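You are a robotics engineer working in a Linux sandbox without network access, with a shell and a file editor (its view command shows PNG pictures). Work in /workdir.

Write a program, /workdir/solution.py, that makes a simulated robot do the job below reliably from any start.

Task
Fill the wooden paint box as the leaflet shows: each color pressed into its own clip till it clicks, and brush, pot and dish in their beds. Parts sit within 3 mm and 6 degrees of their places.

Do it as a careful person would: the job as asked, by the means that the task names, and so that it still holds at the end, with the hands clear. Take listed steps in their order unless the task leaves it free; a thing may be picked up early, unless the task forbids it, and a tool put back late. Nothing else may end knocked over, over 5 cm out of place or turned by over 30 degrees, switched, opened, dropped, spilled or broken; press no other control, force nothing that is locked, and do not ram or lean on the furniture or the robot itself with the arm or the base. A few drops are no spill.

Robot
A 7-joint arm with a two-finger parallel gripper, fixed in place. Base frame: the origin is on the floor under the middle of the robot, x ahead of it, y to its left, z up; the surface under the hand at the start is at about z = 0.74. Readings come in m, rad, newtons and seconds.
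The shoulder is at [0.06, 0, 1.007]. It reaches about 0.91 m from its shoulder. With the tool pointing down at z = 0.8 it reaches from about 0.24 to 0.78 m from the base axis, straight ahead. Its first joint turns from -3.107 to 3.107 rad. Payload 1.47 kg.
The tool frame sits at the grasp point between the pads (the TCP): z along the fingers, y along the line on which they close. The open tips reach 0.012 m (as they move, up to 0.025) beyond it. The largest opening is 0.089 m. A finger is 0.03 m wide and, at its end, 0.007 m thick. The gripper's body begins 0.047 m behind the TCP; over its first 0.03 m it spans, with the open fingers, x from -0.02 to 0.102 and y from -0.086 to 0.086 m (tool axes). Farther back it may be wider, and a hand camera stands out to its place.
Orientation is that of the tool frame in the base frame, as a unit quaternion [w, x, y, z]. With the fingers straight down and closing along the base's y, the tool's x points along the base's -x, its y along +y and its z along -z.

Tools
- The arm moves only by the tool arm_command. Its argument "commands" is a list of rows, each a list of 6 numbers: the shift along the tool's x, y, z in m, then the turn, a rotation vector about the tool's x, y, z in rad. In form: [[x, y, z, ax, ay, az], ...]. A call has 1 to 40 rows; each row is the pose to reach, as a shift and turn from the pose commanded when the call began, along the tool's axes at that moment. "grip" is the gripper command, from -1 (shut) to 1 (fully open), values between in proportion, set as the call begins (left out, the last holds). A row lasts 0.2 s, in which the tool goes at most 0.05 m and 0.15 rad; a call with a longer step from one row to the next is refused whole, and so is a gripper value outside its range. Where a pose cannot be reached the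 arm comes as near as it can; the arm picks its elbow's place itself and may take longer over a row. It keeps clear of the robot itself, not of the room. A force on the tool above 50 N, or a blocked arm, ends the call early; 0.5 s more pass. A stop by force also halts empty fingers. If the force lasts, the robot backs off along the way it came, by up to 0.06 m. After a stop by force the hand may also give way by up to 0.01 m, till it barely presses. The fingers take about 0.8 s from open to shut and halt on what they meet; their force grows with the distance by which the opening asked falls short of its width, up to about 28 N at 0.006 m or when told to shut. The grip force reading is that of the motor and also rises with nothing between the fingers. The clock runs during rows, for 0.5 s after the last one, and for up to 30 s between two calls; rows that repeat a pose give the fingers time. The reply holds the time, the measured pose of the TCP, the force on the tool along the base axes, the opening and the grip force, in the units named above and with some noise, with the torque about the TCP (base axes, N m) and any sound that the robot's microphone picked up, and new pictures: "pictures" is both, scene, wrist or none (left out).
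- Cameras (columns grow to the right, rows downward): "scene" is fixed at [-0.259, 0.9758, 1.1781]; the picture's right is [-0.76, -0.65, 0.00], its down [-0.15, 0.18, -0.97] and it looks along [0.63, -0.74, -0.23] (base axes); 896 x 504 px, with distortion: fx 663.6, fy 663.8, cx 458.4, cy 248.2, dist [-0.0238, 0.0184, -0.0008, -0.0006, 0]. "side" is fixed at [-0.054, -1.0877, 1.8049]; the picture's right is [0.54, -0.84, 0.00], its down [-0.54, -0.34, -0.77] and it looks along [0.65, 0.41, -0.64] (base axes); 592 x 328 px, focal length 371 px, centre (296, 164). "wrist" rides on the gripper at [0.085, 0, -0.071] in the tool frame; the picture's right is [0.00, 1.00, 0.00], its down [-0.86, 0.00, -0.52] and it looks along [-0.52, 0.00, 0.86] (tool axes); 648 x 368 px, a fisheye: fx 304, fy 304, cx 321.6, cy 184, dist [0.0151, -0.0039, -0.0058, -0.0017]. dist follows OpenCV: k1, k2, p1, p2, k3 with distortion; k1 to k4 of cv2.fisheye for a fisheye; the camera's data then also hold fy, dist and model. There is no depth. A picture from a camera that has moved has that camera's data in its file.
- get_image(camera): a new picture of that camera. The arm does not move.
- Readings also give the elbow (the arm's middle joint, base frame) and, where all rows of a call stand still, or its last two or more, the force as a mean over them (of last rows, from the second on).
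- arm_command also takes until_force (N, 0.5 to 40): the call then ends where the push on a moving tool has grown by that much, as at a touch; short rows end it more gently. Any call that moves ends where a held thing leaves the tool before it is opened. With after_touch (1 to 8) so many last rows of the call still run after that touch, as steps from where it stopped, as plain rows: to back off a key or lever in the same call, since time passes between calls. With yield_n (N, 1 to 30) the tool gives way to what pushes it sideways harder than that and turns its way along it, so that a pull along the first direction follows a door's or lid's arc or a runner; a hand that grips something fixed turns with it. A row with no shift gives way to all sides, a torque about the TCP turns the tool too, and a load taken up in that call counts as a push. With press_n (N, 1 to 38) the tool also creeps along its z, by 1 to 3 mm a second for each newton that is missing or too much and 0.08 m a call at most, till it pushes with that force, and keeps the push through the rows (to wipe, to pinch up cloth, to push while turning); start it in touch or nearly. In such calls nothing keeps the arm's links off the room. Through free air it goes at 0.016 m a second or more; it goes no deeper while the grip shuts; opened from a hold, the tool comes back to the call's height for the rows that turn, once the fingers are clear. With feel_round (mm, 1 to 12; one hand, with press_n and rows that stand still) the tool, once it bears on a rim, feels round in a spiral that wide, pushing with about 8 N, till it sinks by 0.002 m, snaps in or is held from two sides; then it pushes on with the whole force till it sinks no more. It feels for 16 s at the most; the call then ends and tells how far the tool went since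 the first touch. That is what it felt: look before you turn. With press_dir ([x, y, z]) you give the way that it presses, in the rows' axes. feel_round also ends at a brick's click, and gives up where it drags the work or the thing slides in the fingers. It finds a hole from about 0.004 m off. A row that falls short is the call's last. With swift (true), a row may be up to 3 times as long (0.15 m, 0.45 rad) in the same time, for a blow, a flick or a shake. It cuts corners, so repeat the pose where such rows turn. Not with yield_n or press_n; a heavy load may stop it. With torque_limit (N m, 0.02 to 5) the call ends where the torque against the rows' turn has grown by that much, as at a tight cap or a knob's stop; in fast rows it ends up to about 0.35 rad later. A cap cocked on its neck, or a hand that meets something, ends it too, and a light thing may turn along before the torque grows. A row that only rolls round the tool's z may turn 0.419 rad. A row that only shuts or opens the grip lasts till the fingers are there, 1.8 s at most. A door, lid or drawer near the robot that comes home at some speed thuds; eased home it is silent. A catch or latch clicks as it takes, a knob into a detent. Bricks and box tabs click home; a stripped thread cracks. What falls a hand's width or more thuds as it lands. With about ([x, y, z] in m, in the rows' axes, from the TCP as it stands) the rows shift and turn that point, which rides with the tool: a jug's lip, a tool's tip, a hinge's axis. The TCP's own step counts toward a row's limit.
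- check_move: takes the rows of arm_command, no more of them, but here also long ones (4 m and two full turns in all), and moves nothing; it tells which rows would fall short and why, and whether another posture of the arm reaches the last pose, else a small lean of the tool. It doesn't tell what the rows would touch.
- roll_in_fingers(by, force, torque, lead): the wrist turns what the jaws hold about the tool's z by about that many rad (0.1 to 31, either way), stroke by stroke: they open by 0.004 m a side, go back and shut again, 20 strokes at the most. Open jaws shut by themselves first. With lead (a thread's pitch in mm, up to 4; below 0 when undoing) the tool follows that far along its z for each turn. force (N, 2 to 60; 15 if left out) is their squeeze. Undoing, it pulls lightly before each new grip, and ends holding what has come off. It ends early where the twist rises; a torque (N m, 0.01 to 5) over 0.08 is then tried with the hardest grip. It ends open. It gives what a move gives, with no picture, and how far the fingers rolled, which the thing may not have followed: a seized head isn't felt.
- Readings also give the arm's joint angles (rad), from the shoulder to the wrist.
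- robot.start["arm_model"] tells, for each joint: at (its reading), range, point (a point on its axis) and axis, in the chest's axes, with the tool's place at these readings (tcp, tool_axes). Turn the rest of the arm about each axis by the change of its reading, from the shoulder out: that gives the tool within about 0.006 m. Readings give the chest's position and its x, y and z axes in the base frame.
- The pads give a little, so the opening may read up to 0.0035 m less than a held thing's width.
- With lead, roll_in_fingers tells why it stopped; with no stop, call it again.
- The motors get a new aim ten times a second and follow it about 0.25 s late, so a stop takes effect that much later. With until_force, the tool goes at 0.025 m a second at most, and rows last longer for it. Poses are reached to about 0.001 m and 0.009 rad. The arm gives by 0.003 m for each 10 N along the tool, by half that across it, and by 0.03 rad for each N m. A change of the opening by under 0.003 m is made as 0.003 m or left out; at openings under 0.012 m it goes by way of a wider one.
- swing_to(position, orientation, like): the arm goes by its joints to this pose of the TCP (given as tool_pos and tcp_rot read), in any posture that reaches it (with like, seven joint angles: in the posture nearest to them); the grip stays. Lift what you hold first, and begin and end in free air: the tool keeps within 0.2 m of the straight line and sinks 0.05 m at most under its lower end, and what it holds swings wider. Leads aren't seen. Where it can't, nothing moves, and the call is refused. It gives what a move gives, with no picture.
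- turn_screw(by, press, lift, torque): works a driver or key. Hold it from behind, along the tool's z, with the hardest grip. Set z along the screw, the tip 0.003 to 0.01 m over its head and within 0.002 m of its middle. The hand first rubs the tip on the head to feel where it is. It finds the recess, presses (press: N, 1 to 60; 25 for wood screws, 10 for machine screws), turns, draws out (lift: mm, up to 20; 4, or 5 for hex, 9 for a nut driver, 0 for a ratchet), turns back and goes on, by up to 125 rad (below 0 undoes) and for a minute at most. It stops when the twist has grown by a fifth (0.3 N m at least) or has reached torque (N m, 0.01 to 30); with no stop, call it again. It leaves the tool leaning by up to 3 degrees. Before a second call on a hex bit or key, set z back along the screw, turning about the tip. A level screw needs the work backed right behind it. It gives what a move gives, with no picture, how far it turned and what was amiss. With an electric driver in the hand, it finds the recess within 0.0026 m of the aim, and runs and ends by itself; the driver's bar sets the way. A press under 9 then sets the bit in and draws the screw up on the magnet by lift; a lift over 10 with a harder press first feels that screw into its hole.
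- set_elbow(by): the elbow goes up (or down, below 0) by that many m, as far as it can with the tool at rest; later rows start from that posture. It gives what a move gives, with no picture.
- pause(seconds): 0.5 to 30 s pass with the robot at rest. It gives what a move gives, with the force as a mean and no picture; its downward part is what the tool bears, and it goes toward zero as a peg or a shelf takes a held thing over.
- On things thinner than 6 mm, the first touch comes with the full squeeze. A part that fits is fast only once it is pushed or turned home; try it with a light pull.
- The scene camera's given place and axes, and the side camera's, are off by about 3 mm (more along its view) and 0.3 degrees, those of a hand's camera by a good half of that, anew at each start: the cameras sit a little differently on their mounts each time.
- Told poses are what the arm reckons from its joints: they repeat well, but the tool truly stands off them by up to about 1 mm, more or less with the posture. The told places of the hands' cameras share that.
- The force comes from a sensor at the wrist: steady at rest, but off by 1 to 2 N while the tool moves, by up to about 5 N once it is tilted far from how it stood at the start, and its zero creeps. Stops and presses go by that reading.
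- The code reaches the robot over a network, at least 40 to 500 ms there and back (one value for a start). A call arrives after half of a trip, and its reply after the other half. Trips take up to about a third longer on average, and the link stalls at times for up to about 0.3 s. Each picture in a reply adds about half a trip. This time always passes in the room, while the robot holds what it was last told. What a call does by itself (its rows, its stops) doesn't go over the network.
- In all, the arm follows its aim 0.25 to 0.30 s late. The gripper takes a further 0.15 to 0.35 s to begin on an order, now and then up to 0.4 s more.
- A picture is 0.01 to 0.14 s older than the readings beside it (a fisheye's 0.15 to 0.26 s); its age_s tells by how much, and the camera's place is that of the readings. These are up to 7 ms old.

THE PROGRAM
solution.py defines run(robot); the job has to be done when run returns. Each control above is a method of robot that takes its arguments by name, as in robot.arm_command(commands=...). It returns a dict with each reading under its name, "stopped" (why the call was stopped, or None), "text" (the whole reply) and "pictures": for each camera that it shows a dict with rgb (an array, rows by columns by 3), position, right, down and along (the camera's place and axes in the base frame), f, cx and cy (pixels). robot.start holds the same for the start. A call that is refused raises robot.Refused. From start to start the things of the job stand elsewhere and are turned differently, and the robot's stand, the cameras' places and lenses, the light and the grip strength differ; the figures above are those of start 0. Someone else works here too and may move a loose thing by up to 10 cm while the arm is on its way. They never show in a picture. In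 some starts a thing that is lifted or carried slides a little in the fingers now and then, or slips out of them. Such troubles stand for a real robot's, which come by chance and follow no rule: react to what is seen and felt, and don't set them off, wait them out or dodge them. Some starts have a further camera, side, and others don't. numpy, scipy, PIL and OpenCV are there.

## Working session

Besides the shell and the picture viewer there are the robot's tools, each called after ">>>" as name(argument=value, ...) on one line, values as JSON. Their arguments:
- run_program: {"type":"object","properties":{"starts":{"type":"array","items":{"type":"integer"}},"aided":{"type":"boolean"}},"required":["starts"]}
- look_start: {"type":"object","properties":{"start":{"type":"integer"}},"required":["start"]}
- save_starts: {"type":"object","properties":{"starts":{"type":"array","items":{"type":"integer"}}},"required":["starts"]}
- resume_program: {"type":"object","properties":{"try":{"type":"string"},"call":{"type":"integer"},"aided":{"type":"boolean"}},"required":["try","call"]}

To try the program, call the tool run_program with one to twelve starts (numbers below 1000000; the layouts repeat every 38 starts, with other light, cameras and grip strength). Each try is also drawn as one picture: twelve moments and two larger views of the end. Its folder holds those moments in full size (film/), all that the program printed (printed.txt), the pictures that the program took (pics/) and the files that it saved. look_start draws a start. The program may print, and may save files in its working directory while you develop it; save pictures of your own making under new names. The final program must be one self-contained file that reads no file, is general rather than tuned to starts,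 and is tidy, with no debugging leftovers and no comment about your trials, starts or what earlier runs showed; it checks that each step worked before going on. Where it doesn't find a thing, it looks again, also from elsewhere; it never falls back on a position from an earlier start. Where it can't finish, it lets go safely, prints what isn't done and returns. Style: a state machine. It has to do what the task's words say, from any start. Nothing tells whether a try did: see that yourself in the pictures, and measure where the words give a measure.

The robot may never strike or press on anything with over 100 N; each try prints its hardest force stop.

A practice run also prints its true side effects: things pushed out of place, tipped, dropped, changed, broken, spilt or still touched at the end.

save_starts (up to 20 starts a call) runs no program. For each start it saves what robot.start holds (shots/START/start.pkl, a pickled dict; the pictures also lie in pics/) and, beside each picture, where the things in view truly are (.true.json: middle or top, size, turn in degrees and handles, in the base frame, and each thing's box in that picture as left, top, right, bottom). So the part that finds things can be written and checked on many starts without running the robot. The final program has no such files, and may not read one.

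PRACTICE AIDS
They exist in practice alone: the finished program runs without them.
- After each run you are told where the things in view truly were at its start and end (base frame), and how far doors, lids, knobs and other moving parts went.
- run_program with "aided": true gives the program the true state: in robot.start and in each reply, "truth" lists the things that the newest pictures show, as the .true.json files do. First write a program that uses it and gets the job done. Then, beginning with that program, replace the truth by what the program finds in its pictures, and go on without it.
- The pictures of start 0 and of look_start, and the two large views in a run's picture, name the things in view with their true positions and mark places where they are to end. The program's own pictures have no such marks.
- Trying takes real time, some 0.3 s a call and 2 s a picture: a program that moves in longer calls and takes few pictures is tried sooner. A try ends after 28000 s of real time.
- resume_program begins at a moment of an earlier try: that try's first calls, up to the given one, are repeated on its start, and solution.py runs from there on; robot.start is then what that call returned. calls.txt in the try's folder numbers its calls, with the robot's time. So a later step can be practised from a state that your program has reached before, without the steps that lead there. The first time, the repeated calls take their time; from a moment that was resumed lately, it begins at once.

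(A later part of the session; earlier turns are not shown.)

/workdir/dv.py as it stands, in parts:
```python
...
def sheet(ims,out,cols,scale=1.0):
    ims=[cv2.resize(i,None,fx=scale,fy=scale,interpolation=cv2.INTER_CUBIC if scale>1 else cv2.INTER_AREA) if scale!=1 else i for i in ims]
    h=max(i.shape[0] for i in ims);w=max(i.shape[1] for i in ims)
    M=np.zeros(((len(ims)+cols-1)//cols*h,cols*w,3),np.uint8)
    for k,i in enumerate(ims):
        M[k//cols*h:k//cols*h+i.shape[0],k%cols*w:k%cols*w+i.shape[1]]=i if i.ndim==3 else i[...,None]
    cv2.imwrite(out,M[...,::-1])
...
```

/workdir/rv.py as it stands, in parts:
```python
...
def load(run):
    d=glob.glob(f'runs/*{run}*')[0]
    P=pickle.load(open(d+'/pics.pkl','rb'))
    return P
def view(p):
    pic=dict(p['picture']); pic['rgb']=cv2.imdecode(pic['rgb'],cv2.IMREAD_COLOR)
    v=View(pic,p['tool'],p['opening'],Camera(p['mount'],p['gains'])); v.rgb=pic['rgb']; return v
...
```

```bash
cd /workdir; cat src/d4_grasp.py src/e_arm.py src/z_dev.py src/z_drop.py rv.py
```

```text
# ---------------------------------------------------------------- planning how to take and set down a thing

# The plain grasp, with which a thing fits its place: how far the tips reach below its middle, and how far the
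# fingers stand aside so that they pass the pan that is already in the next clip.
PLAIN_SINK = {"pan": 0.001, "brush": 0.003, "dish": -0.001, "pot": -0.005}
PLAIN_ASIDE = {"pan": 0.004, "brush": 0.0, "dish": 0.0, "pot": 0.0}
APPROACH, LEAST_GAP = 0.035, 0.0008
# How far the fingers open beyond a thing's width, where there is room and where there is little.
WIDE_PLAY, NARROW_PLAY = 0.011, 0.005
# How deep in the pads a thing must lie. The round brush can also be pinched just short of its widest line.
FIRM_CONTACT, PINCH_CONTACT = 0.0018, -0.0048


@dataclass
class Grasp:
    """Where the tool closes on a thing, how wide that is, how far the fingers open, and whence they come."""
    tool: np.ndarray
    width: float
    plain: bool
    firm: bool
    opening: float = FULL_OPENING

    @property
    def retreat(self):
        closing, along = self.tool[:3, 1], self.tool[:3, 2]
        return APPROACH * unit(unit(UP - closing[2] * closing) - along)


def closing_lines(thing):
    """The directions in which the fingers may close on a thing, with its width there and a cost."""
    axes, half = thing.pose[:3, :3], HALF_SIZES[thing.kind]
    if thing.kind == "pan":
        lines = [(axes[:, axis], 2 * half[axis], cost) for axis, cost in ((1, 0), (0, 0.15), (2, 3))]
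    elif thing.kind == "brush":
        lines = [(axes @ turn((roll, 0, 0))[:, 1], 2 * half[1], abs(roll)) for roll in np.radians(np.arange(-36, 37, 4))]
    else:
        lines = [(axes @ level(heading), 2 * half[0], 0) for heading in np.radians(np.arange(0, 180, 15))]
    return [(side * line, width, cost + abs(line[2])) for line, width, cost in lines if abs(line[2]) < 0.6
            for side in (1, -1)]


def squared_up(held, kind):
    """A thing's pose in the tool frame once the closing pads have centred and aligned it."""
    pivot = held[:3, 3]
    if kind == "pan":
        face = held[:3, np.argmax(np.abs(held[1, :3]))]
        spin = swing(face, (0, np.sign(face[1]), 0))
    else:
        axis = held[:3, 0 if kind == "brush" else 2]
        spin = swing(axis, axis * (1, 0, 1))
        if kind == "brush":
            pivot = pivot + axis * (axis @ ((0, 0, tip_reach(0)) - pivot))
    return shifted(turned_about(held, pivot, spin), (0, -pivot[1], 0))


def pad_contact(thing, tools, closing, width):
    """For each tool pose, how deep inside the pads' borders the best-held point of a thing's flank lies."""
    half = HALF_SIZES[thing.kind]
    if thing.kind == "pan":
        reach = (half - 0.003) * (np.abs(closing @ thing.pose[:3, :3]) < 0.5)
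    else:
        reach = (half - 0.003) * ((1, 0, 0) if thing.kind == "brush" else (0, 0, 1))
    held = apply(np.linalg.inv(tools) @ thing.pose, np.unique(block_points(-reach, reach, 0.002), axis=0))
    return np.minimum(0.015 - np.abs(held[..., 0]), tip_reach(width) - held[..., 2]).max(axis=-1)


def grasp_choices(thing):
    """Grasps within the arm's reach whose fingers stay over the ground, each with its cost, the cheapest first."""
    is_brush, choices = thing.kind == "brush", []
    offsets = (0, 0.02, -0.02, 0.04, -0.04, 0.058, -0.058) if is_brush else (0, 0.005, -0.005, 0.01, -0.01)
    pitch, raised, offset = np.array(list(itertools.product(
        np.radians(np.arange(-60, 61, 10)), (0, -0.004, 0.002, 0.004, 0.006, 0.009), offsets))).T
    floor = thing.position[2] - height_of(thing.kind, thing.pose[:3, :3]) + 1.3 * LEAST_GAP
    for closing, width, cost in closing_lines(thing):
        square = thing.tilt < 0.14 and cost < 0.1
        along = turn(pitch[:, None] * closing) @ (-thing.pose[:3, 2] if square else unit(closing[2] * closing - UP))
        across = np.cross(closing, along)
        slide = offset[:, None] * (thing.pose[:3, 0] if is_brush else across) + PLAIN_ASIDE[thing.kind] * across
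        places = thing.position + slide + (PLAIN_SINK[thing.kind] - raised - tip_reach(width))[:, None] * along
        tools = make_pose(places, np.stack(np.broadcast_arrays(across, closing, along), axis=-1))
        dip = np.maximum(floor - apply(tools, fingertip_points(width + NARROW_PLAY))[..., 2].min(axis=-1), 0)
        tools = shifted(tools, dip[:, None] * along / along[:, 2:])
        contact = pad_contact(thing, tools, closing, width)
        plain = square & (pitch == 0) & (raised == 0) & (np.abs(offset) < (0.03 if is_brush else 0.001))
        costs = (cost + ~plain + np.abs(pitch) + 10 * np.abs(offset)
                 + 150 * np.maximum(0.006 - contact, 0) + 600 * np.maximum(FIRM_CONTACT - contact, 0))
        holds = (contact > (PINCH_CONTACT if is_brush else FIRM_CONTACT)) & ((dip == 0) | (raised == 0))
        for k in np.flatnonzero(reachable(tools) & holds):
            choices.append((costs[k], Grasp(tools[k], width, plain[k], contact[k] > FIRM_CONTACT)))
    return sorted(choices, key=lambda choice: choice[0])


def grasps(world, thing, failed):
    """Yields grasps that keep clear of everything else, the best first. Those like a failed one come late."""
    waiting = []
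    for cost, grasp in grasp_choices(thing):
        while waiting and waiting[0][0] <= cost:
            yield waiting.pop(0)[1]
        twist = lean_and_twist(grasp.tool)[1]
        cost += 0.03 * abs(twist + np.pi / 2) + 1.5 * sum(alike(grasp.tool, other) for other in failed)
        cost += passage_cost(world, thing, grasp) if abs(twist) < MAX_TWIST else np.inf
        if cost < np.inf:
            waiting = sorted(waiting + [(cost, grasp)], key=lambda pair: pair[0])
    yield from (grasp for _, grasp in waiting)


def alike(tool, other):
    return np.linalg.norm(tool[:3, 3] - other[:3, 3]) < 0.02 and np.abs(tool - other)[:3, :3].max() < 0.3


def passage_cost(world, thing, grasp):
    """What the narrowness of a grasp's way in costs, infinite where it is blocked. Fits the opening to the room."""
    others = world.obstacles(without=thing)
    way = [shifted(grasp.tool, share * grasp.retreat) for share in (0, 0.3, 0.6, 1)]
    if not reachable(way[-1]) or clearance(way[:1], fingertip_points(grasp.width), others)[0] < LEAST_GAP:
        return np.inf
    for play, cost in ((WIDE_PLAY, 0), (NARROW_PLAY, 0.4)):
        grasp.opening = grasp.width + play
        gap = min(clearance(way, fingertip_points(opening), others).min() for opening in (grasp.width, grasp.opening))
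        blocks = others + [(thing.pose, HALF_SIZES[thing.kind])]
        if gap > LEAST_GAP and clearance(way, hand_points(grasp.opening), blocks).min() > 0.006:
            return cost + 300 * max(0.0028 - gap, 0)
    return np.inf


def release_attitudes(kind, held, width, righting):
    """Tool attitudes over level ground from which a held thing settles upright, or at least nearer to it.

    Without righting, it settles on whichever face is lowest. Each attitude comes with the TCP's height at
    the first touch. The fingers close along the base's y.
    """
    load = apply(held, body_points(kind))
    upward = held[:3, 0 if abs(held[1, 2]) > 0.5 else 2]
    upright = np.arctan2(upward[0], -upward[2])
    if kind == "brush":
        pitches = [np.arctan(held[2, 0] / held[0, 0])]
    elif not righting or abs(held[1, 2]) > 0.5:
        pitches = [wrap(4 * upright) / 4]
    elif abs(upright) > 2.0:
        pitches = [upright - np.sign(upright) * (np.pi / 2 + short) for short in (0, 0.2)]
    else:
        pitches = [upright - np.sign(upright) * short for short in (0, 0.26, 0.5)]
    attitudes = []
    for pitch in pitches:
        axes = pointing_down(0) @ turn((0, pitch, 0))
        thing, tips, hand = (-(points @ axes[2]).min() for points in (load, fingertip_points(width), hand_points(width)))
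        if abs(pitch) < 1.15 and tips < thing + 0.003 and hand < thing - 0.012:
            attitudes.append((axes, max(thing, tips)))
    return attitudes


def free_places(world, thing):
    """Level places with room round them, the handiest first."""
    grid = overhead_grid(world.mat @ make_pose((0, -0.08, 0)), (0.44, 0.24), 0.02).reshape(-1, 3)
    size = HALF_SIZES[thing.kind].max()
    blocks = world.furniture() + world.parts(without=thing) + [(make_pose(doubt), np.full(3, 0.02)) for doubt in world.doubts]
    room = np.min([block_distance(grid, *block) for block in blocks], axis=0) - size
    reach = np.linalg.norm((grid - SHOULDER)[:, :2], axis=1)
    even = world.on_mat(grid, size + 0.015) | ~world.on_mat(grid, -size - 0.025)
    costs = (np.linalg.norm(grid - thing.position, axis=1) + 8 * np.maximum(0.05 - room, 0)
             + 2 * np.maximum(np.abs(reach - 0.48) - 0.1, 0))
    grid[:, 2] = world.ground(grid)
    return [grid[k] for k in np.argsort(costs) if even[k] and room[k] > 0.012 and 0.3 < reach[k] < 0.66]


def plan_set_down(world, thing, held, width, tool, righting):
    """The tool pose at which a held thing, or a finger, touches a free place; or None."""
    load = apply(held, body_points(thing.kind))
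    others = world.furniture() + world.parts(without=thing)
    for axes, height in release_attitudes(thing.kind, held, width, righting):
        for place in free_places(world, thing)[:25]:
            goals = []
            for heading in np.radians(np.arange(0, 360, 20)):
                spun = turn(heading * UP) @ axes
                goal = make_pose(place + height * UP - (spun @ held[:3, 3]) * (1, 1, 0), spun)
                twist = lean_and_twist(goal)[1]
                if abs(twist) < MAX_TWIST - 0.4 and reachable(goal):
                    goals.append((0.2 * abs(twist - lean_and_twist(tool)[1]) - spun[:, 2] @ level(azimuth(place)), goal))
            for _, goal in sorted(goals, key=lambda pair: pair[0])[:6]:
                points = (load, fingertip_points(width + 0.012), hand_points(width + 0.012))
                if min(clearance([goal], part, others)[0] for part in points) > 0.015:
                    return goal
    return None


def plan_grasp(world, thing, failed):
    """A plain grasp, or else one with which the thing can be set down nearer upright, or at least in the open."""
    for righting in (True, False):
        for grasp in itertools.islice(grasps(world, thing, failed), 400):
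            held = squared_up(np.linalg.inv(grasp.tool) @ thing.pose, thing.kind)
            if grasp.plain or plan_set_down(world, thing, held, grasp.width, grasp.tool, righting) is not None:
                return grasp
    raise Setback("no room to take it")


# ---------------------------------------------------------------- the arm

class Arm:
    """Sends poses to the robot and keeps track of the commanded pose and the latest readings."""

    def __init__(self, robot):
        self.robot, self.camera, self.clicked = robot, Camera(), False
        self.read(robot.start)
        self.aim = self.tool

    def read(self, reply):
        w, x, y, z = reply["tcp_rot"]
        self.reply, self.opening = reply, reply["finger_gap"]
        self.tool = make_pose(reply["tool_pos"], Rotation.from_quat([x, y, z, w]).as_matrix())
        self.force = np.array(reply.get("mean force", reply["contact_force"]))
        heard = " ".join(line for line in reply["text"].splitlines() if line.startswith("heard"))
        self.clicked |= "snap" in heard or "click" in heard

    def view(self):
        """The picture of the latest reply, or else a new one."""
        pictures = self.reply.get("pictures") or {}
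        if "wrist" not in pictures:
            pictures = self.robot.get_image(camera="wrist")["pictures"]
        return View(pictures["wrist"], self.tool, self.opening, self.camera)

    def rows_to(self, poses):
        steps = np.linalg.inv(self.aim) @ np.array(poses)
        return np.hstack([steps[:, :3, 3], rotvec_of(steps[:, :3, :3])]).tolist()

    def send(self, poses, opening=None, picture=False, **options):
        """One call through these poses. Tells whether it ran to its end."""
        if opening is not None:
            options["grip"] = float(np.clip(2 * opening / FULL_OPENING - 1, -1, 1))
        if picture:
            options["pictures"] = "wrist"
        self.read(self.robot.arm_command(commands=self.rows_to(poses), **options))
        self.aim = self.tool if self.reply["stopped"] else poses[-1]
        return not self.reply["stopped"]

    def is_at(self, goal):
        slip = np.linalg.inv(goal) @ self.tool
        return np.linalg.norm(slip[:3, 3]) < 0.004 and np.linalg.norm(rotvec_of(slip[:3, :3])) < 0.03

    def follow(self, poses, opening=None, picture=False):
        """Goes through free air, in as many calls as it takes, and lets the arm come to rest before a picture."""
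        poses = list(poses)
        while poses:
            turns = np.linalg.norm(np.array(self.rows_to(poses[:35]))[:, 3:], axis=1)
            count = int(np.argmax(turns > 2.8)) or len(turns)
            part, poses = poses[:count], poses[count:]
            shoot = picture and not poses
            if not self.send(part + part[-1:] * (5 if shoot else 1), opening, shoot) or not self.is_at(part[-1]):
                self.aim = self.tool
                raise Setback(f"the arm did not get there ({self.reply['stopped'] or 'out of reach'})")
            opening = None

    def correct_to(self, goal):
        """Goes to a near goal from where the tool is measured to be, which makes up for the last move's error."""
        self.aim = self.tool
        self.follow(line_between(self.aim, goal, 0.015))

    def feel(self, goal, step=0.004):
        """Goes straight toward the goal until it touches. Tells whether it touched."""
        start = self.aim[:3, 3]
        count = int(np.clip(np.ceil(np.linalg.norm(goal[:3, 3] - start) / step), 1, 40))
        poses = [make_pose(position, goal[:3, :3]) for position in np.linspace(start, goal[:3, 3], count + 1)[1:]]
        if self.send(poses, until_force=TOUCH_FORCE):
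            return False
        if "force" not in self.reply["stopped"]:
            raise Setback(self.reply["stopped"])
        line = unit(goal[:3, 3] - start)
        self.aim = shifted(goal, line * (line @ (self.tool - goal)[:3, 3]))
        return True

    def push_down(self, force, idle):
        """Bears down with about this force and gives way sideways, so that the work is not dragged along."""
        load = self.force - idle
        step = load * (1, 1, 0) / SIDE_STIFFNESS - max(force - load[2], 1.0) / DOWN_STIFFNESS * UP
        return self.send([shifted(self.aim, step)] * 3)

    def feel_round(self):
        """Bears lightly on a rim and circles until the held thing sinks in."""
        self.send([self.aim] * 3, press_n=8, feel_round=3)
        self.aim = self.tool

    def set_opening(self, opening):
        self.send([self.aim], opening)

    @property
    def contorted(self):
        """Whether the upper arm has rolled over or the wrist has bent through, which brings joints near their ends."""
        joints = self.reply["joint angles"]
        return abs(joints[2]) > 1.5 or joints[5] < 0

    def keep_elbow_up(self):
        """The elbow wanders sideways over many moves; this brings it back over the line from shoulder to wrist."""
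        line = wrist_centre(self.tool) - SHOULDER
        if angle_between(np.cross(line, self.reply["elbow"] - SHOULDER), np.cross(line, UP)) > 0.6:
            self.read(self.robot.set_elbow(by=0.4))

    def swing_to(self, goal):
        """Goes by the joints into the plain elbow-up posture."""
        x, y, z, w = Rotation.from_matrix(goal[:3, :3]).as_quat().tolist()
        like = [azimuth(goal[:3, 3]), 0.0, 0.0, 2.0, 0.0, 1.3, -lean_and_twist(goal)[1]]
        self.read(self.robot.swing_to(position=goal[:3, 3].tolist(), orientation=[w, x, y, z],
                                      like=[float(angle) for angle in like]))
        self.aim = goal if self.is_at(goal) else self.tool


# ---- DEV
import pickle
LOG=[]; PICS=[]
def _log(*a):
    LOG.append(' '.join(str(np.round(x,4).tolist()) if isinstance(x,(np.ndarray,np.floating,float)) else str(x) for x in a))
def _wrap(cls,name):
    f=getattr(cls,name)
    def g(self,*a,**k):
        _log('==',name,self.name,'t',self.arm.reply['time_s'],'call',CALLS[0])
        STATE[0]=name+' '+str(self.name)
        try: return f(self,*a,**k)
        except Exception as e:
            _log('!!',repr(e),self.arm.reply['text'].replace('\n',' / ')[:400]); raise
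        finally:
            if name in('inspect','clarify') :
                for t in ([self.thing] if name=='inspect' else self.world.loose):
                    if t: _log('   thing',t.look,t.position,'tilt',round(np.degrees(t.tilt)),t.tint,None if t.tint is None else min(COLORS,key=lambda c:tint_gap(t.tint,c)))
                if name=='clarify': _log('   doubts',np.array(self.world.doubts))
            if name=='take' and self.grasp: _log('   grasp',self.grasp.plain,self.grasp.width,self.grasp.opening,np.degrees(angle_between(self.grasp.tool[:3,2],-UP)).round(),'gap',self.arm.opening,None if self.held is None else self.held[:3,3])
            if name in('check_one','find_the_box') and self.world: _log('   box',self.world.box[:3,3],np.degrees(heading_of(self.world.box[:3,0])).round(2))
    g.__name__=name; setattr(cls,name,g)
STATE=['']; CALLS=[0]; JOB=[None]
for n in 'find_the_box survey clarify inspect take carry insert press lay_brush nudge_brush check_one set_down recover check_all finish go_home'.split(): _wrap(Job,n)
_read=Arm.read
def read(self,reply):
    _read(self,reply); CALLS[0]+=1
    if STATE[0].split(' ')[0] in('insert','press','lay_brush','nudge_brush','set_down','take','find_the_box') or reply.get('stopped'):
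        j=JOB[0]; rel=''
        if j and j.world and STATE[0].split(' ')[0] in('insert','lay_brush') and j.held is not None: rel=(((self.tool@j.held)[:3,3]-j.world.place_of(j.name)[:3,3])@j.world.box[:3,:3]*1e3).round(1)
        _log('     ',self.tool[:3,3],rel,'F',self.force.round(1),'gap',self.opening,(reply.get('stopped') or '')[:60],[l for l in reply['text'].splitlines() if l.startswith('heard')] or '')
Arm.read=read
_keu=Arm.keep_elbow_up
def keu(self):
    a=self.reply; _keu(self)
    if a is not self.reply: _log('   elbow',np.array(a['elbow']),np.array(self.reply['elbow']),np.array(a['joint angles']).round(1),np.array(self.reply['joint angles']).round(1),(np.array(a['tool_pos'])-self.reply['tool_pos'])*1e3,self.reply['time_s']-a['time_s'],self.reply['stopped'])
Arm.keep_elbow_up=keu
_view=Arm.view
def view(self):
    v=_view(self); p=dict(self.reply['pictures']['wrist']); p['rgb']=cv2.imencode('.png',p['rgb'])[1]
    j=JOB[0]
    PICS.append(dict(state=STATE[0],picture=p,tool=self.tool,opening=self.opening,truth=self.reply.get('truth'),mount=self.camera.mount,gains=self.camera.gains,box=j.world and j.world.box,mat=j.world and j.world.mat,held=j.held,seated=j.world and list(j.world.seated),joints=self.reply['joint angles']))
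    v.index=len(PICS)-1; _log('      pic',v.index)
    return v
Arm.view=view
_ho=seen_in_hand
def seen_in_hand(view,thing,held,opening):
    r=_ho(view,thing,held,opening)
    _log('   inhand',None if r is None else ((r-held)[:3,3]*1e3).round(2))
    return r
_sr=sits_right
def sits_right(views,world,name):
    place=world.place_of(name); look="pan" if name in COLORS[1:] else name; outline=PAINTS.get(look,OUTLINES[look])
    pose=refine(views,place,outline,FLAT,(2,2) if name=='white' else (7,4,2,2)); r=_sr(views,world,name)
    _log('   sits',name,r,((pose-place)[:3,3]@place[:3,:3]*1e3).round(1),np.degrees(angle_between(pose[:3,0],place[:3,0])).round(1),quality(views,pose,outline).round(2))
    return r
_st=search_tumbled
def search_tumbled(views,world,kind,near):
    r=_st(views,world,kind,near)
    _log('   tumbled',[v.index for v in views],kind,near,None if r is None else (r.look,r.position.round(4).tolist(),round(np.degrees(r.tilt)),float(quality(views,r.pose,SHAPES[kind]).round(2))))
    return r
_rc=recognise
def recognise(views,world,near):
    r=_rc(views,world,near)
    _log('   recognise',[v.index for v in views],near,None if r is None else (r.look,r.position.round(4).tolist(),round(np.degrees(r.tilt)),float(quality(views,r.pose,OUTLINES[r.look]).round(2))))
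    return r
def run(robot):
    import traceback
    JOB[0]=Job(robot)
    try: JOB[0].run()
    except Exception: print(traceback.format_exc()[-900:])
    print('t',JOB[0].arm.reply['time_s'],'pics',len(PICS),'calls',CALLS[0])
    open('log.txt','w').write('\n'.join(LOG)); pickle.dump(PICS,open('pics.pkl','wb'))

RNG=[None]; DROPPED=Counter(); _carry=Job.carry
DROP=dict.fromkeys(LEAFLET_ORDER,1); DROP.update(white=0,yellow=0,orange=0,pink=0,brush=2,dish=2,pot=2)
def carry(self):
    if RNG[0] is None: RNG[0]=np.random.default_rng(int(abs(self.world.box[:3,3]).sum()*1e7))
    rng=RNG[0]
    if DROPPED[self.name]>=DROP[self.name]: return _carry(self)
    DROPPED[self.name]+=1
    w=self.world; arm=self.arm
    spot=apply(w.box,np.array([[rng.uniform(-.13,.13),rng.uniform(-.08,.08),0]]))[0]
    d=level(rng.uniform(0,6.28))
    goal=shifted(self.seat(),(CARRY_HEIGHT-BOX_FLOOR+rng.uniform(0,.008))*UP+(spot-.02*d-w.place_of(self.name)[:3,3])*(1,1,0))
    g=turned_about(goal,goal[:3,3],rng.uniform(-.7,.7)*UP)
    self.go(g if twist_allowed(g) else goal)
    arm.send([shifted(arm.aim,k*0.045*d) for k in (1,2,3)],self.grasp.width+0.03)
    arm.set_opening(0.0)
    _log('   DROP',self.name,spot); print('DROP',self.name,end='; ')
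    raise Setback('')
carry.__name__='carry'; Job.carry=carry
_choose=Job.choose; SKIP=[]
def choose(self):
    r=_choose(self)
    if r==self.finish and self.name:
        print('GIVEN UP',self.name)
    return r
choose.__name__='choose'; Job.choose=choose
MAX_GRASPS=10; MAX_SURVEYS=2
import pickle,glob,sys
from lib import *
from dv import sheet
def load(run):
    d=glob.glob(f'runs/*{run}*')[0]
    P=pickle.load(open(d+'/pics.pkl','rb'))
    return P
def view(p):
    pic=dict(p['picture']); pic['rgb']=cv2.imdecode(pic['rgb'],cv2.IMREAD_COLOR)
    v=View(pic,p['tool'],p['opening'],Camera(p['mount'],p['gains'])); v.rgb=pic['rgb']; return v
def drawn(v,items,c=None,r=(70,70),k=2,mask=False):
    im=v.rgb.copy()
    if mask: im[v.free==0]//=2; im[v.free==0]+=np.array([60,0,0],np.uint8)
    if c is None: o=np.zeros(2); 
    else:
        c=v.project(np.array(c)).round().astype(int); o=c-r
        im=cv2.copyMakeBorder(im,400,400,400,400,cv2.BORDER_CONSTANT)[o[1]+400:o[1]+400+2*r[1],o[0]+400:o[0]+400+2*r[0]]
    im=cv2.resize(im,None,fx=k,fy=k,interpolation=cv2.INTER_CUBIC)
    for pose,outline in items:
        _,px,_=v.trace(pose,outline)
        for p in (px-o+0.5)*k-0.5: cv2.circle(im,tuple((p*8).round().astype(int).tolist()),7,(0,255,0),-1,cv2.LINE_AA,3)
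    return im
if __name__=='__main__':
    P=load(sys.argv[1]); I=[int(a) for a in sys.argv[2:]]
    sheet([view(P[i]).rgb for i in I],'v/a.png',2 if len(I)<=6 else 3,1 if len(I)<=6 else 0.7)
```

```bash
cd /workdir; ls runs | tail -20; python drops.py 018_start40:red 018_start9:brush 018_start9:pot | cut -c1-3000
```

```text
014_start37
014_start6
015_start40
015_start55
015_start60
015_start63
015_start67
015_start69
015_start71
015_start73
015_start74
016_start67
017_start34
017_start40
017_start6
017_start74
018_start34
018_start40
018_start74
018_start9
## 018_start40 
red drop: S129 [r61 pot e30 z11 t0/90 q0.85] S154 [r82 pot e30 z11 t0/90 q0.86]
## 018_start9 
brush drop: S903 [r394 None d21 t0] [r396 None d9 t0] [r408 None d26 t0] [r410 None d15 t0] [r412 None d28 t0] S979 [r459 None d28 t0] [r461 None d11 t0] [r463 None d14 t0] [r465 None d21 t0] S1072 [r524 None d19 t0] S1128 [r551 None d29 t0] T1169 (True 0.012 0.023 0.0 gap 0.012) 
brush drop: S1181 [r592 None d25 t0] [r594 None d11 t0] [r596 None d12 t0] [r612 None d29 t0] S1260 [r657 None d26 t0] [r659 None d6 t0] [r663 None d29 t0] S1333 [r702 None d24 t0] [r704 None d29 t0] [r706 None d2 t0] [r708 None d23 t0] S1417 T1454 (True 0.012 0.023 6.0 gap 0.012) C1459
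## 018_start9 
pot drop: S1641 [r884 None d3 t180] [t884 None d3 t180] S1668 [r925 None d10 t180] [t925 None d10 t180]
```

```bash
cd /workdir; export OMP_NUM_THREADS=1 OPENBLAS_NUM_THREADS=1; awk '/DROP red/{f=1} f' runs/018_start40/log.txt | grep -v "pic " | cut -c1-220 | head -70; python rv.py 018_start40 61 62
```

```text
   DROP red [0.6112, 0.0103, 0.7484]
== recover red t 351.1 call 124
== go_home red t 351.1 call 124
== survey red t 361.4 call 129
== clarify red t 407.4 call 142
   recognise [61, 62] [0.6429, 0.017, 0.7594] ('pot', [0.6507, 0.014, 0.7654], 0, 0.85)
   recognise [63, 64] [0.5329, -0.145, 0.7594] ('pan', [0.5319, -0.1439, 0.7564], 0, 0.86)
   recognise [65, 66] [0.6388, -0.273, 0.7594] ('dish', [0.6379, -0.2719, 0.7584], 0, 0.91)
   recognise [67, 68] [0.433, 0.403, 0.7594] None
   thing brush [0.6674, 0.4295, 0.7582] tilt 5 None None
   thing pan [0.4378, 0.3793, 0.7564] tilt 0 [0.0362, -0.0202, -1.0996] black
   thing pan [0.4238, 0.014, 0.7532] tilt 23 [-1.5776, 0.0189, -0.5213] teal
   thing pan [0.5316, -0.265, 0.7564] tilt 0 [-0.6982, -0.6147, -0.3842] green
   thing pan [0.7505, 0.0943, 0.7564] tilt 0 [-0.6393, 0.6576, -0.3562] blue
   thing pan [0.5497, 0.4593, 0.7564] tilt 0 [0.3844, -0.3662, -0.5749] brown
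   thing pan [0.4918, 0.4462, 0.7564] tilt 0 [0.4729, 0.237, 0.0118] pink
   thing pan [0.7375, -0.1111, 0.7564] tilt 0 [0.4533, 0.7697, -0.3331] purple
   thing pot [0.6507, 0.014, 0.7654] tilt 0 None None
   thing pan [0.5319, -0.1439, 0.7564] tilt 0 [-0.0253, 0.048, -0.2698] grey
   thing dish [0.6379, -0.2719, 0.7584] tilt 0 None None
   doubts [[0.433, 0.403, 0.7594]]
== survey red t 458.2 call 154
== clarify red t 509.0 call 167
   recognise [82, 83] [0.6428, 0.0135, 0.7594] ('pot', [0.6506, 0.0138, 0.7654], 0, 0.86)
   recognise [84, 85] [0.5328, -0.1445, 0.7594] ('pan', [0.5318, -0.1439, 0.7564], 0, 0.85)
   recognise [86, 87] [0.6389, -0.2725, 0.7594] ('dish', [0.6379, -0.2718, 0.7584], 0, 0.91)
   elbow [0.235, -0.1812, 1.1661] [0.2581, -0.126, 1.19] [-0.9, 0.9, 0.7, 1.4, -0.6, 1.1, -1.2] [-0.6, 0.7, 0.2, 1.4, -0.2, 1.0, -1.5] [0.5, -0.1, 0.2] 2.5 None
   recognise [88, 89] [0.6626, 0.4876, 0.7594] None
   tumbled [88, 89, 90, 91] pan [0.6626, 0.4876, 0.7594] None
   recognise [92, 93] [0.4426, 0.4875, 0.7594] None
   recognise [94, 95] [0.3225, 0.6994, 0.7594] None
   thing brush [0.6673, 0.4318, 0.762] tilt 2 None None
   thing pan [0.5495, 0.4594, 0.7564] tilt 0 [0.3879, -0.3867, -0.6239] brown
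   thing pan [0.4373, 0.3793, 0.7564] tilt 0 [0.0303, -0.0289, -1.1254] black
   thing pan [0.4215, 0.014, 0.7564] tilt 0 [-1.5398, 0.017, -0.53] teal
   thing pan [0.5315, -0.2646, 0.7564] tilt 0 [-0.706, -0.6242, -0.436] green
   thing pan [0.4914, 0.4461, 0.7564] tilt 0 [0.503, 0.2439, 0.011] pink
   thing pan [0.7505, 0.0939, 0.7564] tilt 0 [-0.6231, 0.6539, -0.369] blue
   thing pan [0.7373, -0.111, 0.7564] tilt 0 [0.4851, 0.8062, -0.3347] purple
   thing pot [0.6506, 0.0138, 0.7654] tilt 0 None None
   thing pan [0.5318, -0.1439, 0.7564] tilt 0 [-0.0219, 0.0513, -0.2779] grey
   thing dish [0.6379, -0.2718, 0.7584] tilt 0 None None
   doubts [[0.6626, 0.4876, 0.7594], [0.4426, 0.4875, 0.7594], [0.3225, 0.6994, 0.7594]]
== finish red t 600.5 call 188
```

View /workdir/v/a.png

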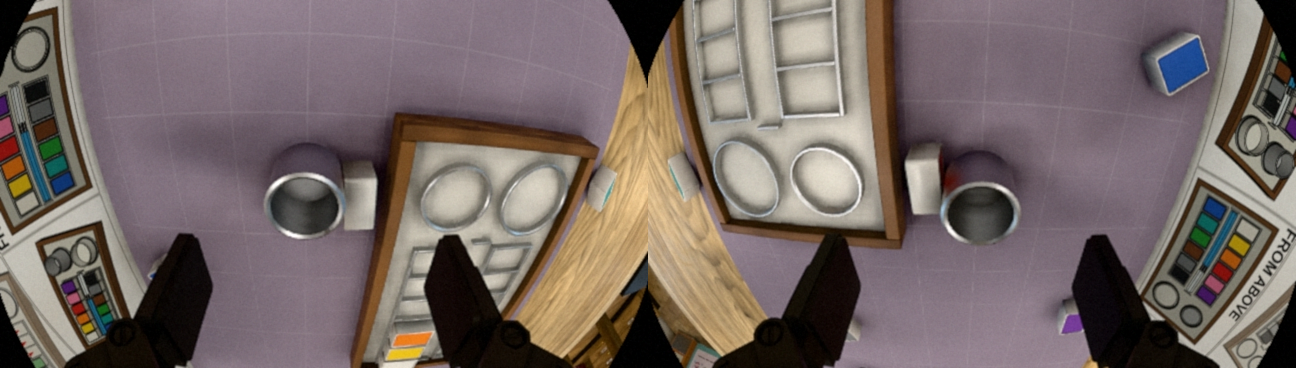

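```bash
cd /workdir; export OMP_NUM_THREADS=1 OPENBLAS_NUM_THREADS=1; awk '/== take brush/{n++} n>=2' runs/018_start9/log.txt | grep -v "recognise\|thing pan\|pic " | cut -c1-220 | head -150
```

```text
== take brush t 2807.6 call 890
      [0.5265, 0.1881, 0.8123]  F [-0.2, 0.2, 0.0] gap 0.0228  
      [0.5266, 0.1884, 0.7775]  F [-0.2, 0.1, 0.1] gap 0.0228  
      [0.5265, 0.1883, 0.7775]  F [0.0, 0.1, 0.2] gap 0.012  
      [0.5265, 0.1888, 0.8228]  F [0.0, 0.2, -0.3] gap 0.012  
   grasp True 0.012 0.023 0.0 gap 0.012 [-0.0011, 0.0, 0.0222]
      [0.5262, -0.001, 0.823]  F [0.1, 0.3, -0.1] gap 0.012  
      [0.5259, -0.0171, 0.8231]  F [-0.2, 0.2, 0.0] gap 0.012  
      [0.6308, -0.1029, 0.8235]  F [0.2, 0.1, 0.2] gap 0.042  
      [0.6303, -0.1028, 0.8232]  F [-0.1, 0.3, 0.1] gap 0.0  
   DROP brush [0.5417, -0.0307, 0.7493]
== recover brush t 2828.0 call 898
== go_home brush t 2828.0 call 898
== survey brush t 2838.4 call 903
== clarify brush t 2884.1 call 916
   thing brush [0.577, -0.7615, 0.7463] tilt 0 None None
   thing pot [0.747, 0.0568, 0.7663] tilt 0 None None
   thing dish [0.6847, -0.4027, 0.7593] tilt 0 None None
   doubts [[0.5335, -0.0543, 0.7693], [0.5236, -0.0343, 0.7693], [0.5476, -0.0364, 0.7693], [0.5574, -0.0565, 0.7693], [0.5433, -0.0744, 0.7693], [0.5332, -0.0943, 0.7693], [0.5112, -0.0962, 0.7693], [0.5193, -0.0722, 0.
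== inspect brush t 3163.3 call 979
== survey brush t 3163.3 call 979
   elbow [0.323, -0.096, 1.1078] [0.3081, -0.1169, 1.1231] [-0.2, 1.1, -0.7, 1.0, 0.7, 1.1, 1.3] [-0.4, 1.0, -0.4, 1.0, 0.4, 1.0, 1.4] [0.2, -0.1, -0.1] 2.1 None
== clarify brush t 3219.2 call 994
   thing brush [0.7629, -0.7678, 0.7539] tilt 7 None None
   thing pot [0.747, 0.0571, 0.7663] tilt 0 None None
   thing dish [0.6847, -0.4027, 0.7593] tilt 0 None None
   doubts [[0.5335, -0.0566, 0.7693], [0.5194, -0.0745, 0.7693], [0.5433, -0.0767, 0.7693], [0.5332, -0.0966, 0.7693], [0.5112, -0.0985, 0.7693], [0.5311, -0.1186, 0.7693], [0.5572, -0.0948, 0.7693], [0.5713, -0.0769, 0.
== inspect brush t 3568.2 call 1072
== survey brush t 3568.2 call 1072
   elbow [0.2469, 0.147, 1.186] [0.194, 0.17, 1.2119] [0.5, 0.8, 0.8, 1.6, -0.6, 1.1, -1.2] [0.8, 0.6, 0.4, 1.6, -0.3, 1.0, -1.4] [0.1, -0.2, 0.0] 2.2 None
== clarify brush t 3624.3 call 1086
   thing brush [0.6034, 0.038, 0.7553] tilt 0 None None
   thing pot [0.7469, 0.0569, 0.7663] tilt 0 None None
   thing dish [0.6848, -0.4028, 0.7593] tilt 0 None None
   doubts [[0.5293, -0.0564, 0.7693], [0.5192, -0.0764, 0.7693], [0.5331, -0.0945, 0.7693], [0.5309, -0.1164, 0.7693], [0.5571, -0.0926, 0.7693], [0.5432, -0.0745, 0.7693], [0.5653, -0.0687, 0.7693], [0.6993, -0.7008, 0.
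== inspect brush t 3799.8 call 1125
== survey brush t 3813.4 call 1128
== clarify brush t 3868.6 call 1141
   elbow [0.33, 0.082, 1.1] [0.33, 0.0451, 1.1239] [0.4, 1.1, -0.8, 0.9, 0.8, 1.3, 1.3] [0.2, 1.0, -0.3, 1.0, 0.3, 1.2, 1.4] [-0.3, 0.3, -0.8] 2.3 None
   thing brush [0.5748, -0.0251, 0.7591] tilt 3 None None
   thing pot [0.747, 0.0568, 0.7663] tilt 0 None None
   thing dish [0.6846, -0.4025, 0.7593] tilt 0 None None
   doubts [[0.5257, -0.0303, 0.7693], [0.5238, -0.0023, 0.7693], [0.4857, -0.0261, 0.7693], [0.5214, -0.0723, 0.7693], [0.5133, -0.0963, 0.7693], [0.7292, -0.697, 0.7603], [0.6252, -0.7048, 0.7603], [0.7932, -0.7031, 0.7
== inspect brush t 3978.5 call 1166
   thing brush [0.567, -0.0391, 0.784] tilt 0 None None
== take brush t 3992.3 call 1169
      [0.5668, -0.04, 0.8421]  F [0.7, 1.0, 0.3] gap 0.0225  
      [0.5668, -0.0392, 0.8072]  F [0.5, 0.9, 0.5] gap 0.0225  
      [0.5668, -0.0392, 0.8074]  F [0.6, 0.9, 0.5] gap 0.012  
      [0.5667, -0.0396, 0.8323]  F [0.7, 1.1, 0.1] gap 0.012  
   grasp True 0.012 0.023 0.0 gap 0.012 [-0.0001, -0.0, 0.0234]
      [0.5249, 0.0132, 0.832]  F [0.7, 0.9, -0.4] gap 0.012  
      [0.4643, 0.1346, 0.8314]  F [0.5, 0.6, -0.1] gap 0.042  
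      [0.4643, 0.1344, 0.8316]  F [0.6, 0.8, 0.2] gap 0.0  
   DROP brush [0.5166, 0.0319, 0.7493]
== recover brush t 4008.0 call 1176
== go_home brush t 4008.0 call 1176
== survey brush t 4018.8 call 1181
== clarify brush t 4065.1 call 1194
   thing brush [0.5798, -0.7534, 0.7501] tilt 3 None None
   thing pot [0.7469, 0.0566, 0.7663] tilt 0 None None
   thing dish [0.6846, -0.4026, 0.7593] tilt 0 None None
   doubts [[0.5353, -0.0505, 0.7693], [0.5254, -0.0305, 0.7693], [0.5474, -0.0286, 0.7693], [0.5376, -0.0085, 0.7693], [0.5397, 0.0134, 0.7693], [0.5239, 0.0316, 0.7693], [0.5137, 0.0116, 0.7693], [0.5156, -0.0104, 0.769
== inspect brush t 4354.5 call 1260
== survey brush t 4354.5 call 1260
== clarify brush t 4404.9 call 1273
   thing brush [0.7632, -0.7673, 0.7539] tilt 7 None None
   thing pot [0.7469, 0.057, 0.7663] tilt 0 None None
   thing dish [0.6846, -0.4025, 0.7593] tilt 0 None None
   doubts [[0.5333, -0.0426, 0.7693], [0.5231, -0.0625, 0.7693], [0.5492, -0.0587, 0.7693], [0.5474, -0.0247, 0.7693], [0.5375, -0.0046, 0.7693], [0.5234, -0.0225, 0.7693], [0.5093, -0.0404, 0.7693], [0.4994, -0.0204, 0.
== inspect brush t 4674.6 call 1333
== survey brush t 4674.6 call 1333
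   elbow [0.2462, 0.1479, 1.186] [0.196, 0.1701, 1.2099] [0.5, 0.8, 0.8, 1.6, -0.6, 1.1, -1.2] [0.8, 0.7, 0.4, 1.6, -0.3, 1.0, -1.4] [0.2, -0.2, -0.2] 2.3 None
== clarify brush t 4731.4 call 1347
   elbow [0.3201, -0.1001, 1.112] [0.3011, -0.127, 1.127] [-0.3, 1.1, -0.6, 1.0, 0.6, 1.1, 1.3] [-0.4, 1.0, -0.3, 1.0, 0.3, 1.0, 1.5] [0.0, -0.4, -0.3] 1.7 None
   thing brush [0.5718, -0.7584, 0.7539] tilt 6 None None
   thing pot [0.747, 0.0567, 0.7663] tilt 0 None None
   thing dish [0.6849, -0.4024, 0.7593] tilt 0 None None
   doubts [[0.5294, -0.0427, 0.7693], [0.5074, -0.0445, 0.7693], [0.5036, -0.0225, 0.7693], [0.5256, -0.0206, 0.7693], [0.5137, -0.0006, 0.7693], [0.5357, 0.0013, 0.7693], [0.5179, 0.0214, 0.7693], [0.4958, 0.0136, 0.769
== inspect brush t 5049.0 call 1417
== survey brush t 5049.0 call 1417
== clarify brush t 5105.4 call 1430
   thing brush [0.5109, 0.0633, 0.7591] tilt 2 None None
   thing pot [0.7469, 0.057, 0.7663] tilt 0 None None
   thing dish [0.6847, -0.4025, 0.7593] tilt 0 None None
   doubts [[0.5153, -0.0566, 0.7693], [0.5055, -0.0365, 0.7693], [0.4956, -0.0164, 0.7693], [0.5495, -0.0328, 0.7693], [0.6252, -0.7049, 0.7603], [0.7932, -0.7052, 0.7603], [0.5591, -0.7148, 0.7603], [0.4852, -0.7067, 0.
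== inspect brush t 5198.9 call 1451
   thing brush [0.5106, 0.0442, 0.7879] tilt 6 None None
== take brush t 5213.0 call 1454
      [0.5099, 0.0503, 0.8442]  F [1.2, 0.7, 0.6] gap 0.0231  
      [0.5095, 0.0481, 0.8451]  F [0.8, 0.7, 0.4] gap 0.0231  
      [0.5098, 0.0465, 0.8095]  F [0.9, 0.5, 0.5] gap 0.0231  
      [0.5098, 0.0466, 0.8097]  F [0.9, 0.5, 0.6] gap 0.012  
      [0.5102, 0.0467, 0.835]  F [1.1, 0.5, 0.3] gap 0.012  
   grasp True 0.012 0.023 6.0 gap 0.012 [0.0003, 0.0, 0.022]
== carry brush t 5227.8 call 1459
   inhand [-0.49, 0.91, 0.0]
== lay_brush brush t 5230.4 call 1460
      [0.5386, -0.0194, 0.8147] [0.1, 0.2, 25.4] F [0.9, 0.9, 0.2] gap 0.012  
      [0.5373, -0.019, 0.8092] [-0.3, -1.1, 19.9] F [1.0, 0.6, 0.3] gap 0.012  
      [0.539, -0.0196, 0.8045] [0.2, 0.5, 15.2] F [1.3, 1.0, 2.4] gap 0.012  
      [0.5391, -0.0197, 0.8031] [0.3, 0.6, 13.8] F [0.8, 0.7, 1.4] gap 0.0228  
      [0.5386, -0.0198, 0.8284]  F [0.9, 0.6, 0.2] gap 0.0228  
== check_one brush t 5238.1 call 1465
   sits brush True [0.4, -1.3, 0.0] 0.9 0.64
   box [0.5373, -0.0504, 0.7493] -90.42
== inspect dish t 5242.8 call 1466
   thing dish [0.6846, -0.4025, 0.7593] tilt 0 None None
== take dish t 5255.3 call 1469
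      [0.6801, -0.4038, 0.812]  F [0.7, 1.3, 0.1] gap 0.0588  
      [0.6834, -0.4029, 0.777]  F [0.7, 1.0, 0.1] gap 0.0588  
      [0.6832, -0.4031, 0.7771]  F [0.7, 1.3, 0.5] gap 0.0468  
      [0.6829, -0.4036, 0.8216]  F [0.9, 1.2, 0.0] gap 0.0468  
   grasp False 0.048 0.059 10.0 gap 0.0468 [0.0014, 0.0, 0.0178]
== set_down dish t 5266.3 call 1473
      [0.5499, -0.3116, 0.8205]  F [0.7, 0.9, -0.2] gap 0.0468  
      [0.5497, -0.3119, 0.7938]  F [0.7, 1.1, -0.2] gap 0.0468  
      [0.5499, -0.3118, 0.7768]  F [0.8, 1.2, 0.9] gap 0.0468 stopped in row 12: the force on the tool changed by as much  
      [0.5499, -0.3118, 0.7767]  F [0.8, 1.2, 0.6] gap 0.0579  
      [0.5471, -0.3124, 0.8115]  F [0.8, 1.3, 0.3] gap 0.0579  
      [0.5476, -0.3129, 0.8318]  F [0.9, 0.8, 0.0] gap 0.0579  
      [0.5289, -0.0494, 0.8438]  F [0.9, 1.2, 0.4] gap 0.0888  
== inspect dish t 5284.8 call 1480
   thing dish [0.5513, -0.3103, 0.7593] tilt 0 None None
== take dish t 5297.4 call 1483
      [0.5529, -0.3106, 0.819]  F [0.9, 0.8, 0.4] gap 0.0588  
      [0.5529, -0.3107, 0.7833]  F [0.9, 0.8, 0.6] gap 0.0588  
      [0.5529, -0.3105, 0.7836]  F [1.0, 0.8, 0.5] gap 0.048  
      [0.553, -0.3108, 0.8287]  F [0.9, 0.8, 0.1] gap 0.048  
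   grasp True 0.048 0.059 0.0 gap 0.048 [0.0007, 0.0, 0.0243]
      [0.5211, 0.0395, 0.8349]  F [0.9, 0.5, 0.0] gap 0.048  
      [0.4798, -0.0884, 0.8351]  F [0.8, 0.8, 0.4] gap 0.078  
      [0.4796, -0.0885, 0.835]  F [0.7, 0.8, 0.3] gap 0.0  
   DROP dish [0.5146, 0.0203, 0.7493]
== recover dish t 5315.0 call 1490
== go_home dish t 5315.0 call 1490
== survey dish t 5327.6 call 1495
== clarify dish t 5372.2 call 1508
   tumbled [793, 794, 795, 796] dish [0.5252, -0.0664, 0.7693] None
   tumbled [797, 798, 799, 800] dish [0.5492, -0.0686, 0.7693] None
   tumbled [801, 802, 803, 804] dish [0.5277, -0.0044, 0.7693] None
   thing dish [0.5112, 0.0239, 0.787] tilt 0 None None
   thing pot [0.7469, 0.0569, 0.7663] tilt 0 None None
   doubts [[0.5252, -0.0664, 0.7693], [0.5492, -0.0686, 0.7693], [0.5277, -0.0044, 0.7693], [0.4601, 0.0116, 0.7603]]
== inspect dish t 5496.0 call 1532
   elbow [0.3289, 0.0769, 1.11] [0.3289, 0.0439, 1.1259] [0.4, 1.1, -0.7, 0.9, 0.6, 1.3, 1.3] [0.2, 1.0, -0.3, 1.0, 0.2, 1.2, 1.5] [0.1, 0.4, 0.1] 2.2 None
   thing dish [0.5112, 0.0236, 0.787] tilt 0 None None
== take dish t 5510.1 call 1536
      [0.5112, 0.0237, 0.8452]  F [0.4, 0.2, 0.9] gap 0.0588  
      [0.511, 0.0237, 0.8462]  F [0.6, 0.4, 0.4] gap 0.0588  
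```

```bash
cd /workdir; export OMP_NUM_THREADS=1 OPENBLAS_NUM_THREADS=1; awk '/DROP brush/{f=1} f' runs/018_start9/log.txt | grep -n "pic \|==" | head -24; cat > t_fb.py <<'E'
from rv import *
P=load('018_start9')
I=[i for i,p in enumerate(P) if p['state']=='survey brush'][:13]
print(I)
sheet([view(P[i]).rgb for i in I],'v/a.png',3,0.7)
E
python t_fb.py
```

```text
2:== recover brush t 2828.0 call 898
3:== go_home brush t 2828.0 call 898
4:      pic 376
5:== survey brush t 2838.4 call 903
6:      pic 377
7:      pic 378
8:      pic 379
9:      pic 380
10:      pic 381
11:      pic 382
12:      pic 383
13:      pic 384
14:      pic 385
15:      pic 386
16:      pic 387
17:      pic 388
18:      pic 389
19:== clarify brush t 2884.1 call 916
20:      pic 390
21:      pic 391
23:      pic 392
24:      pic 393
26:      pic 394
27:      pic 395
[377, 378, 379, 380, 381, 382, 383, 384, 385, 386, 387, 388, 389]
```

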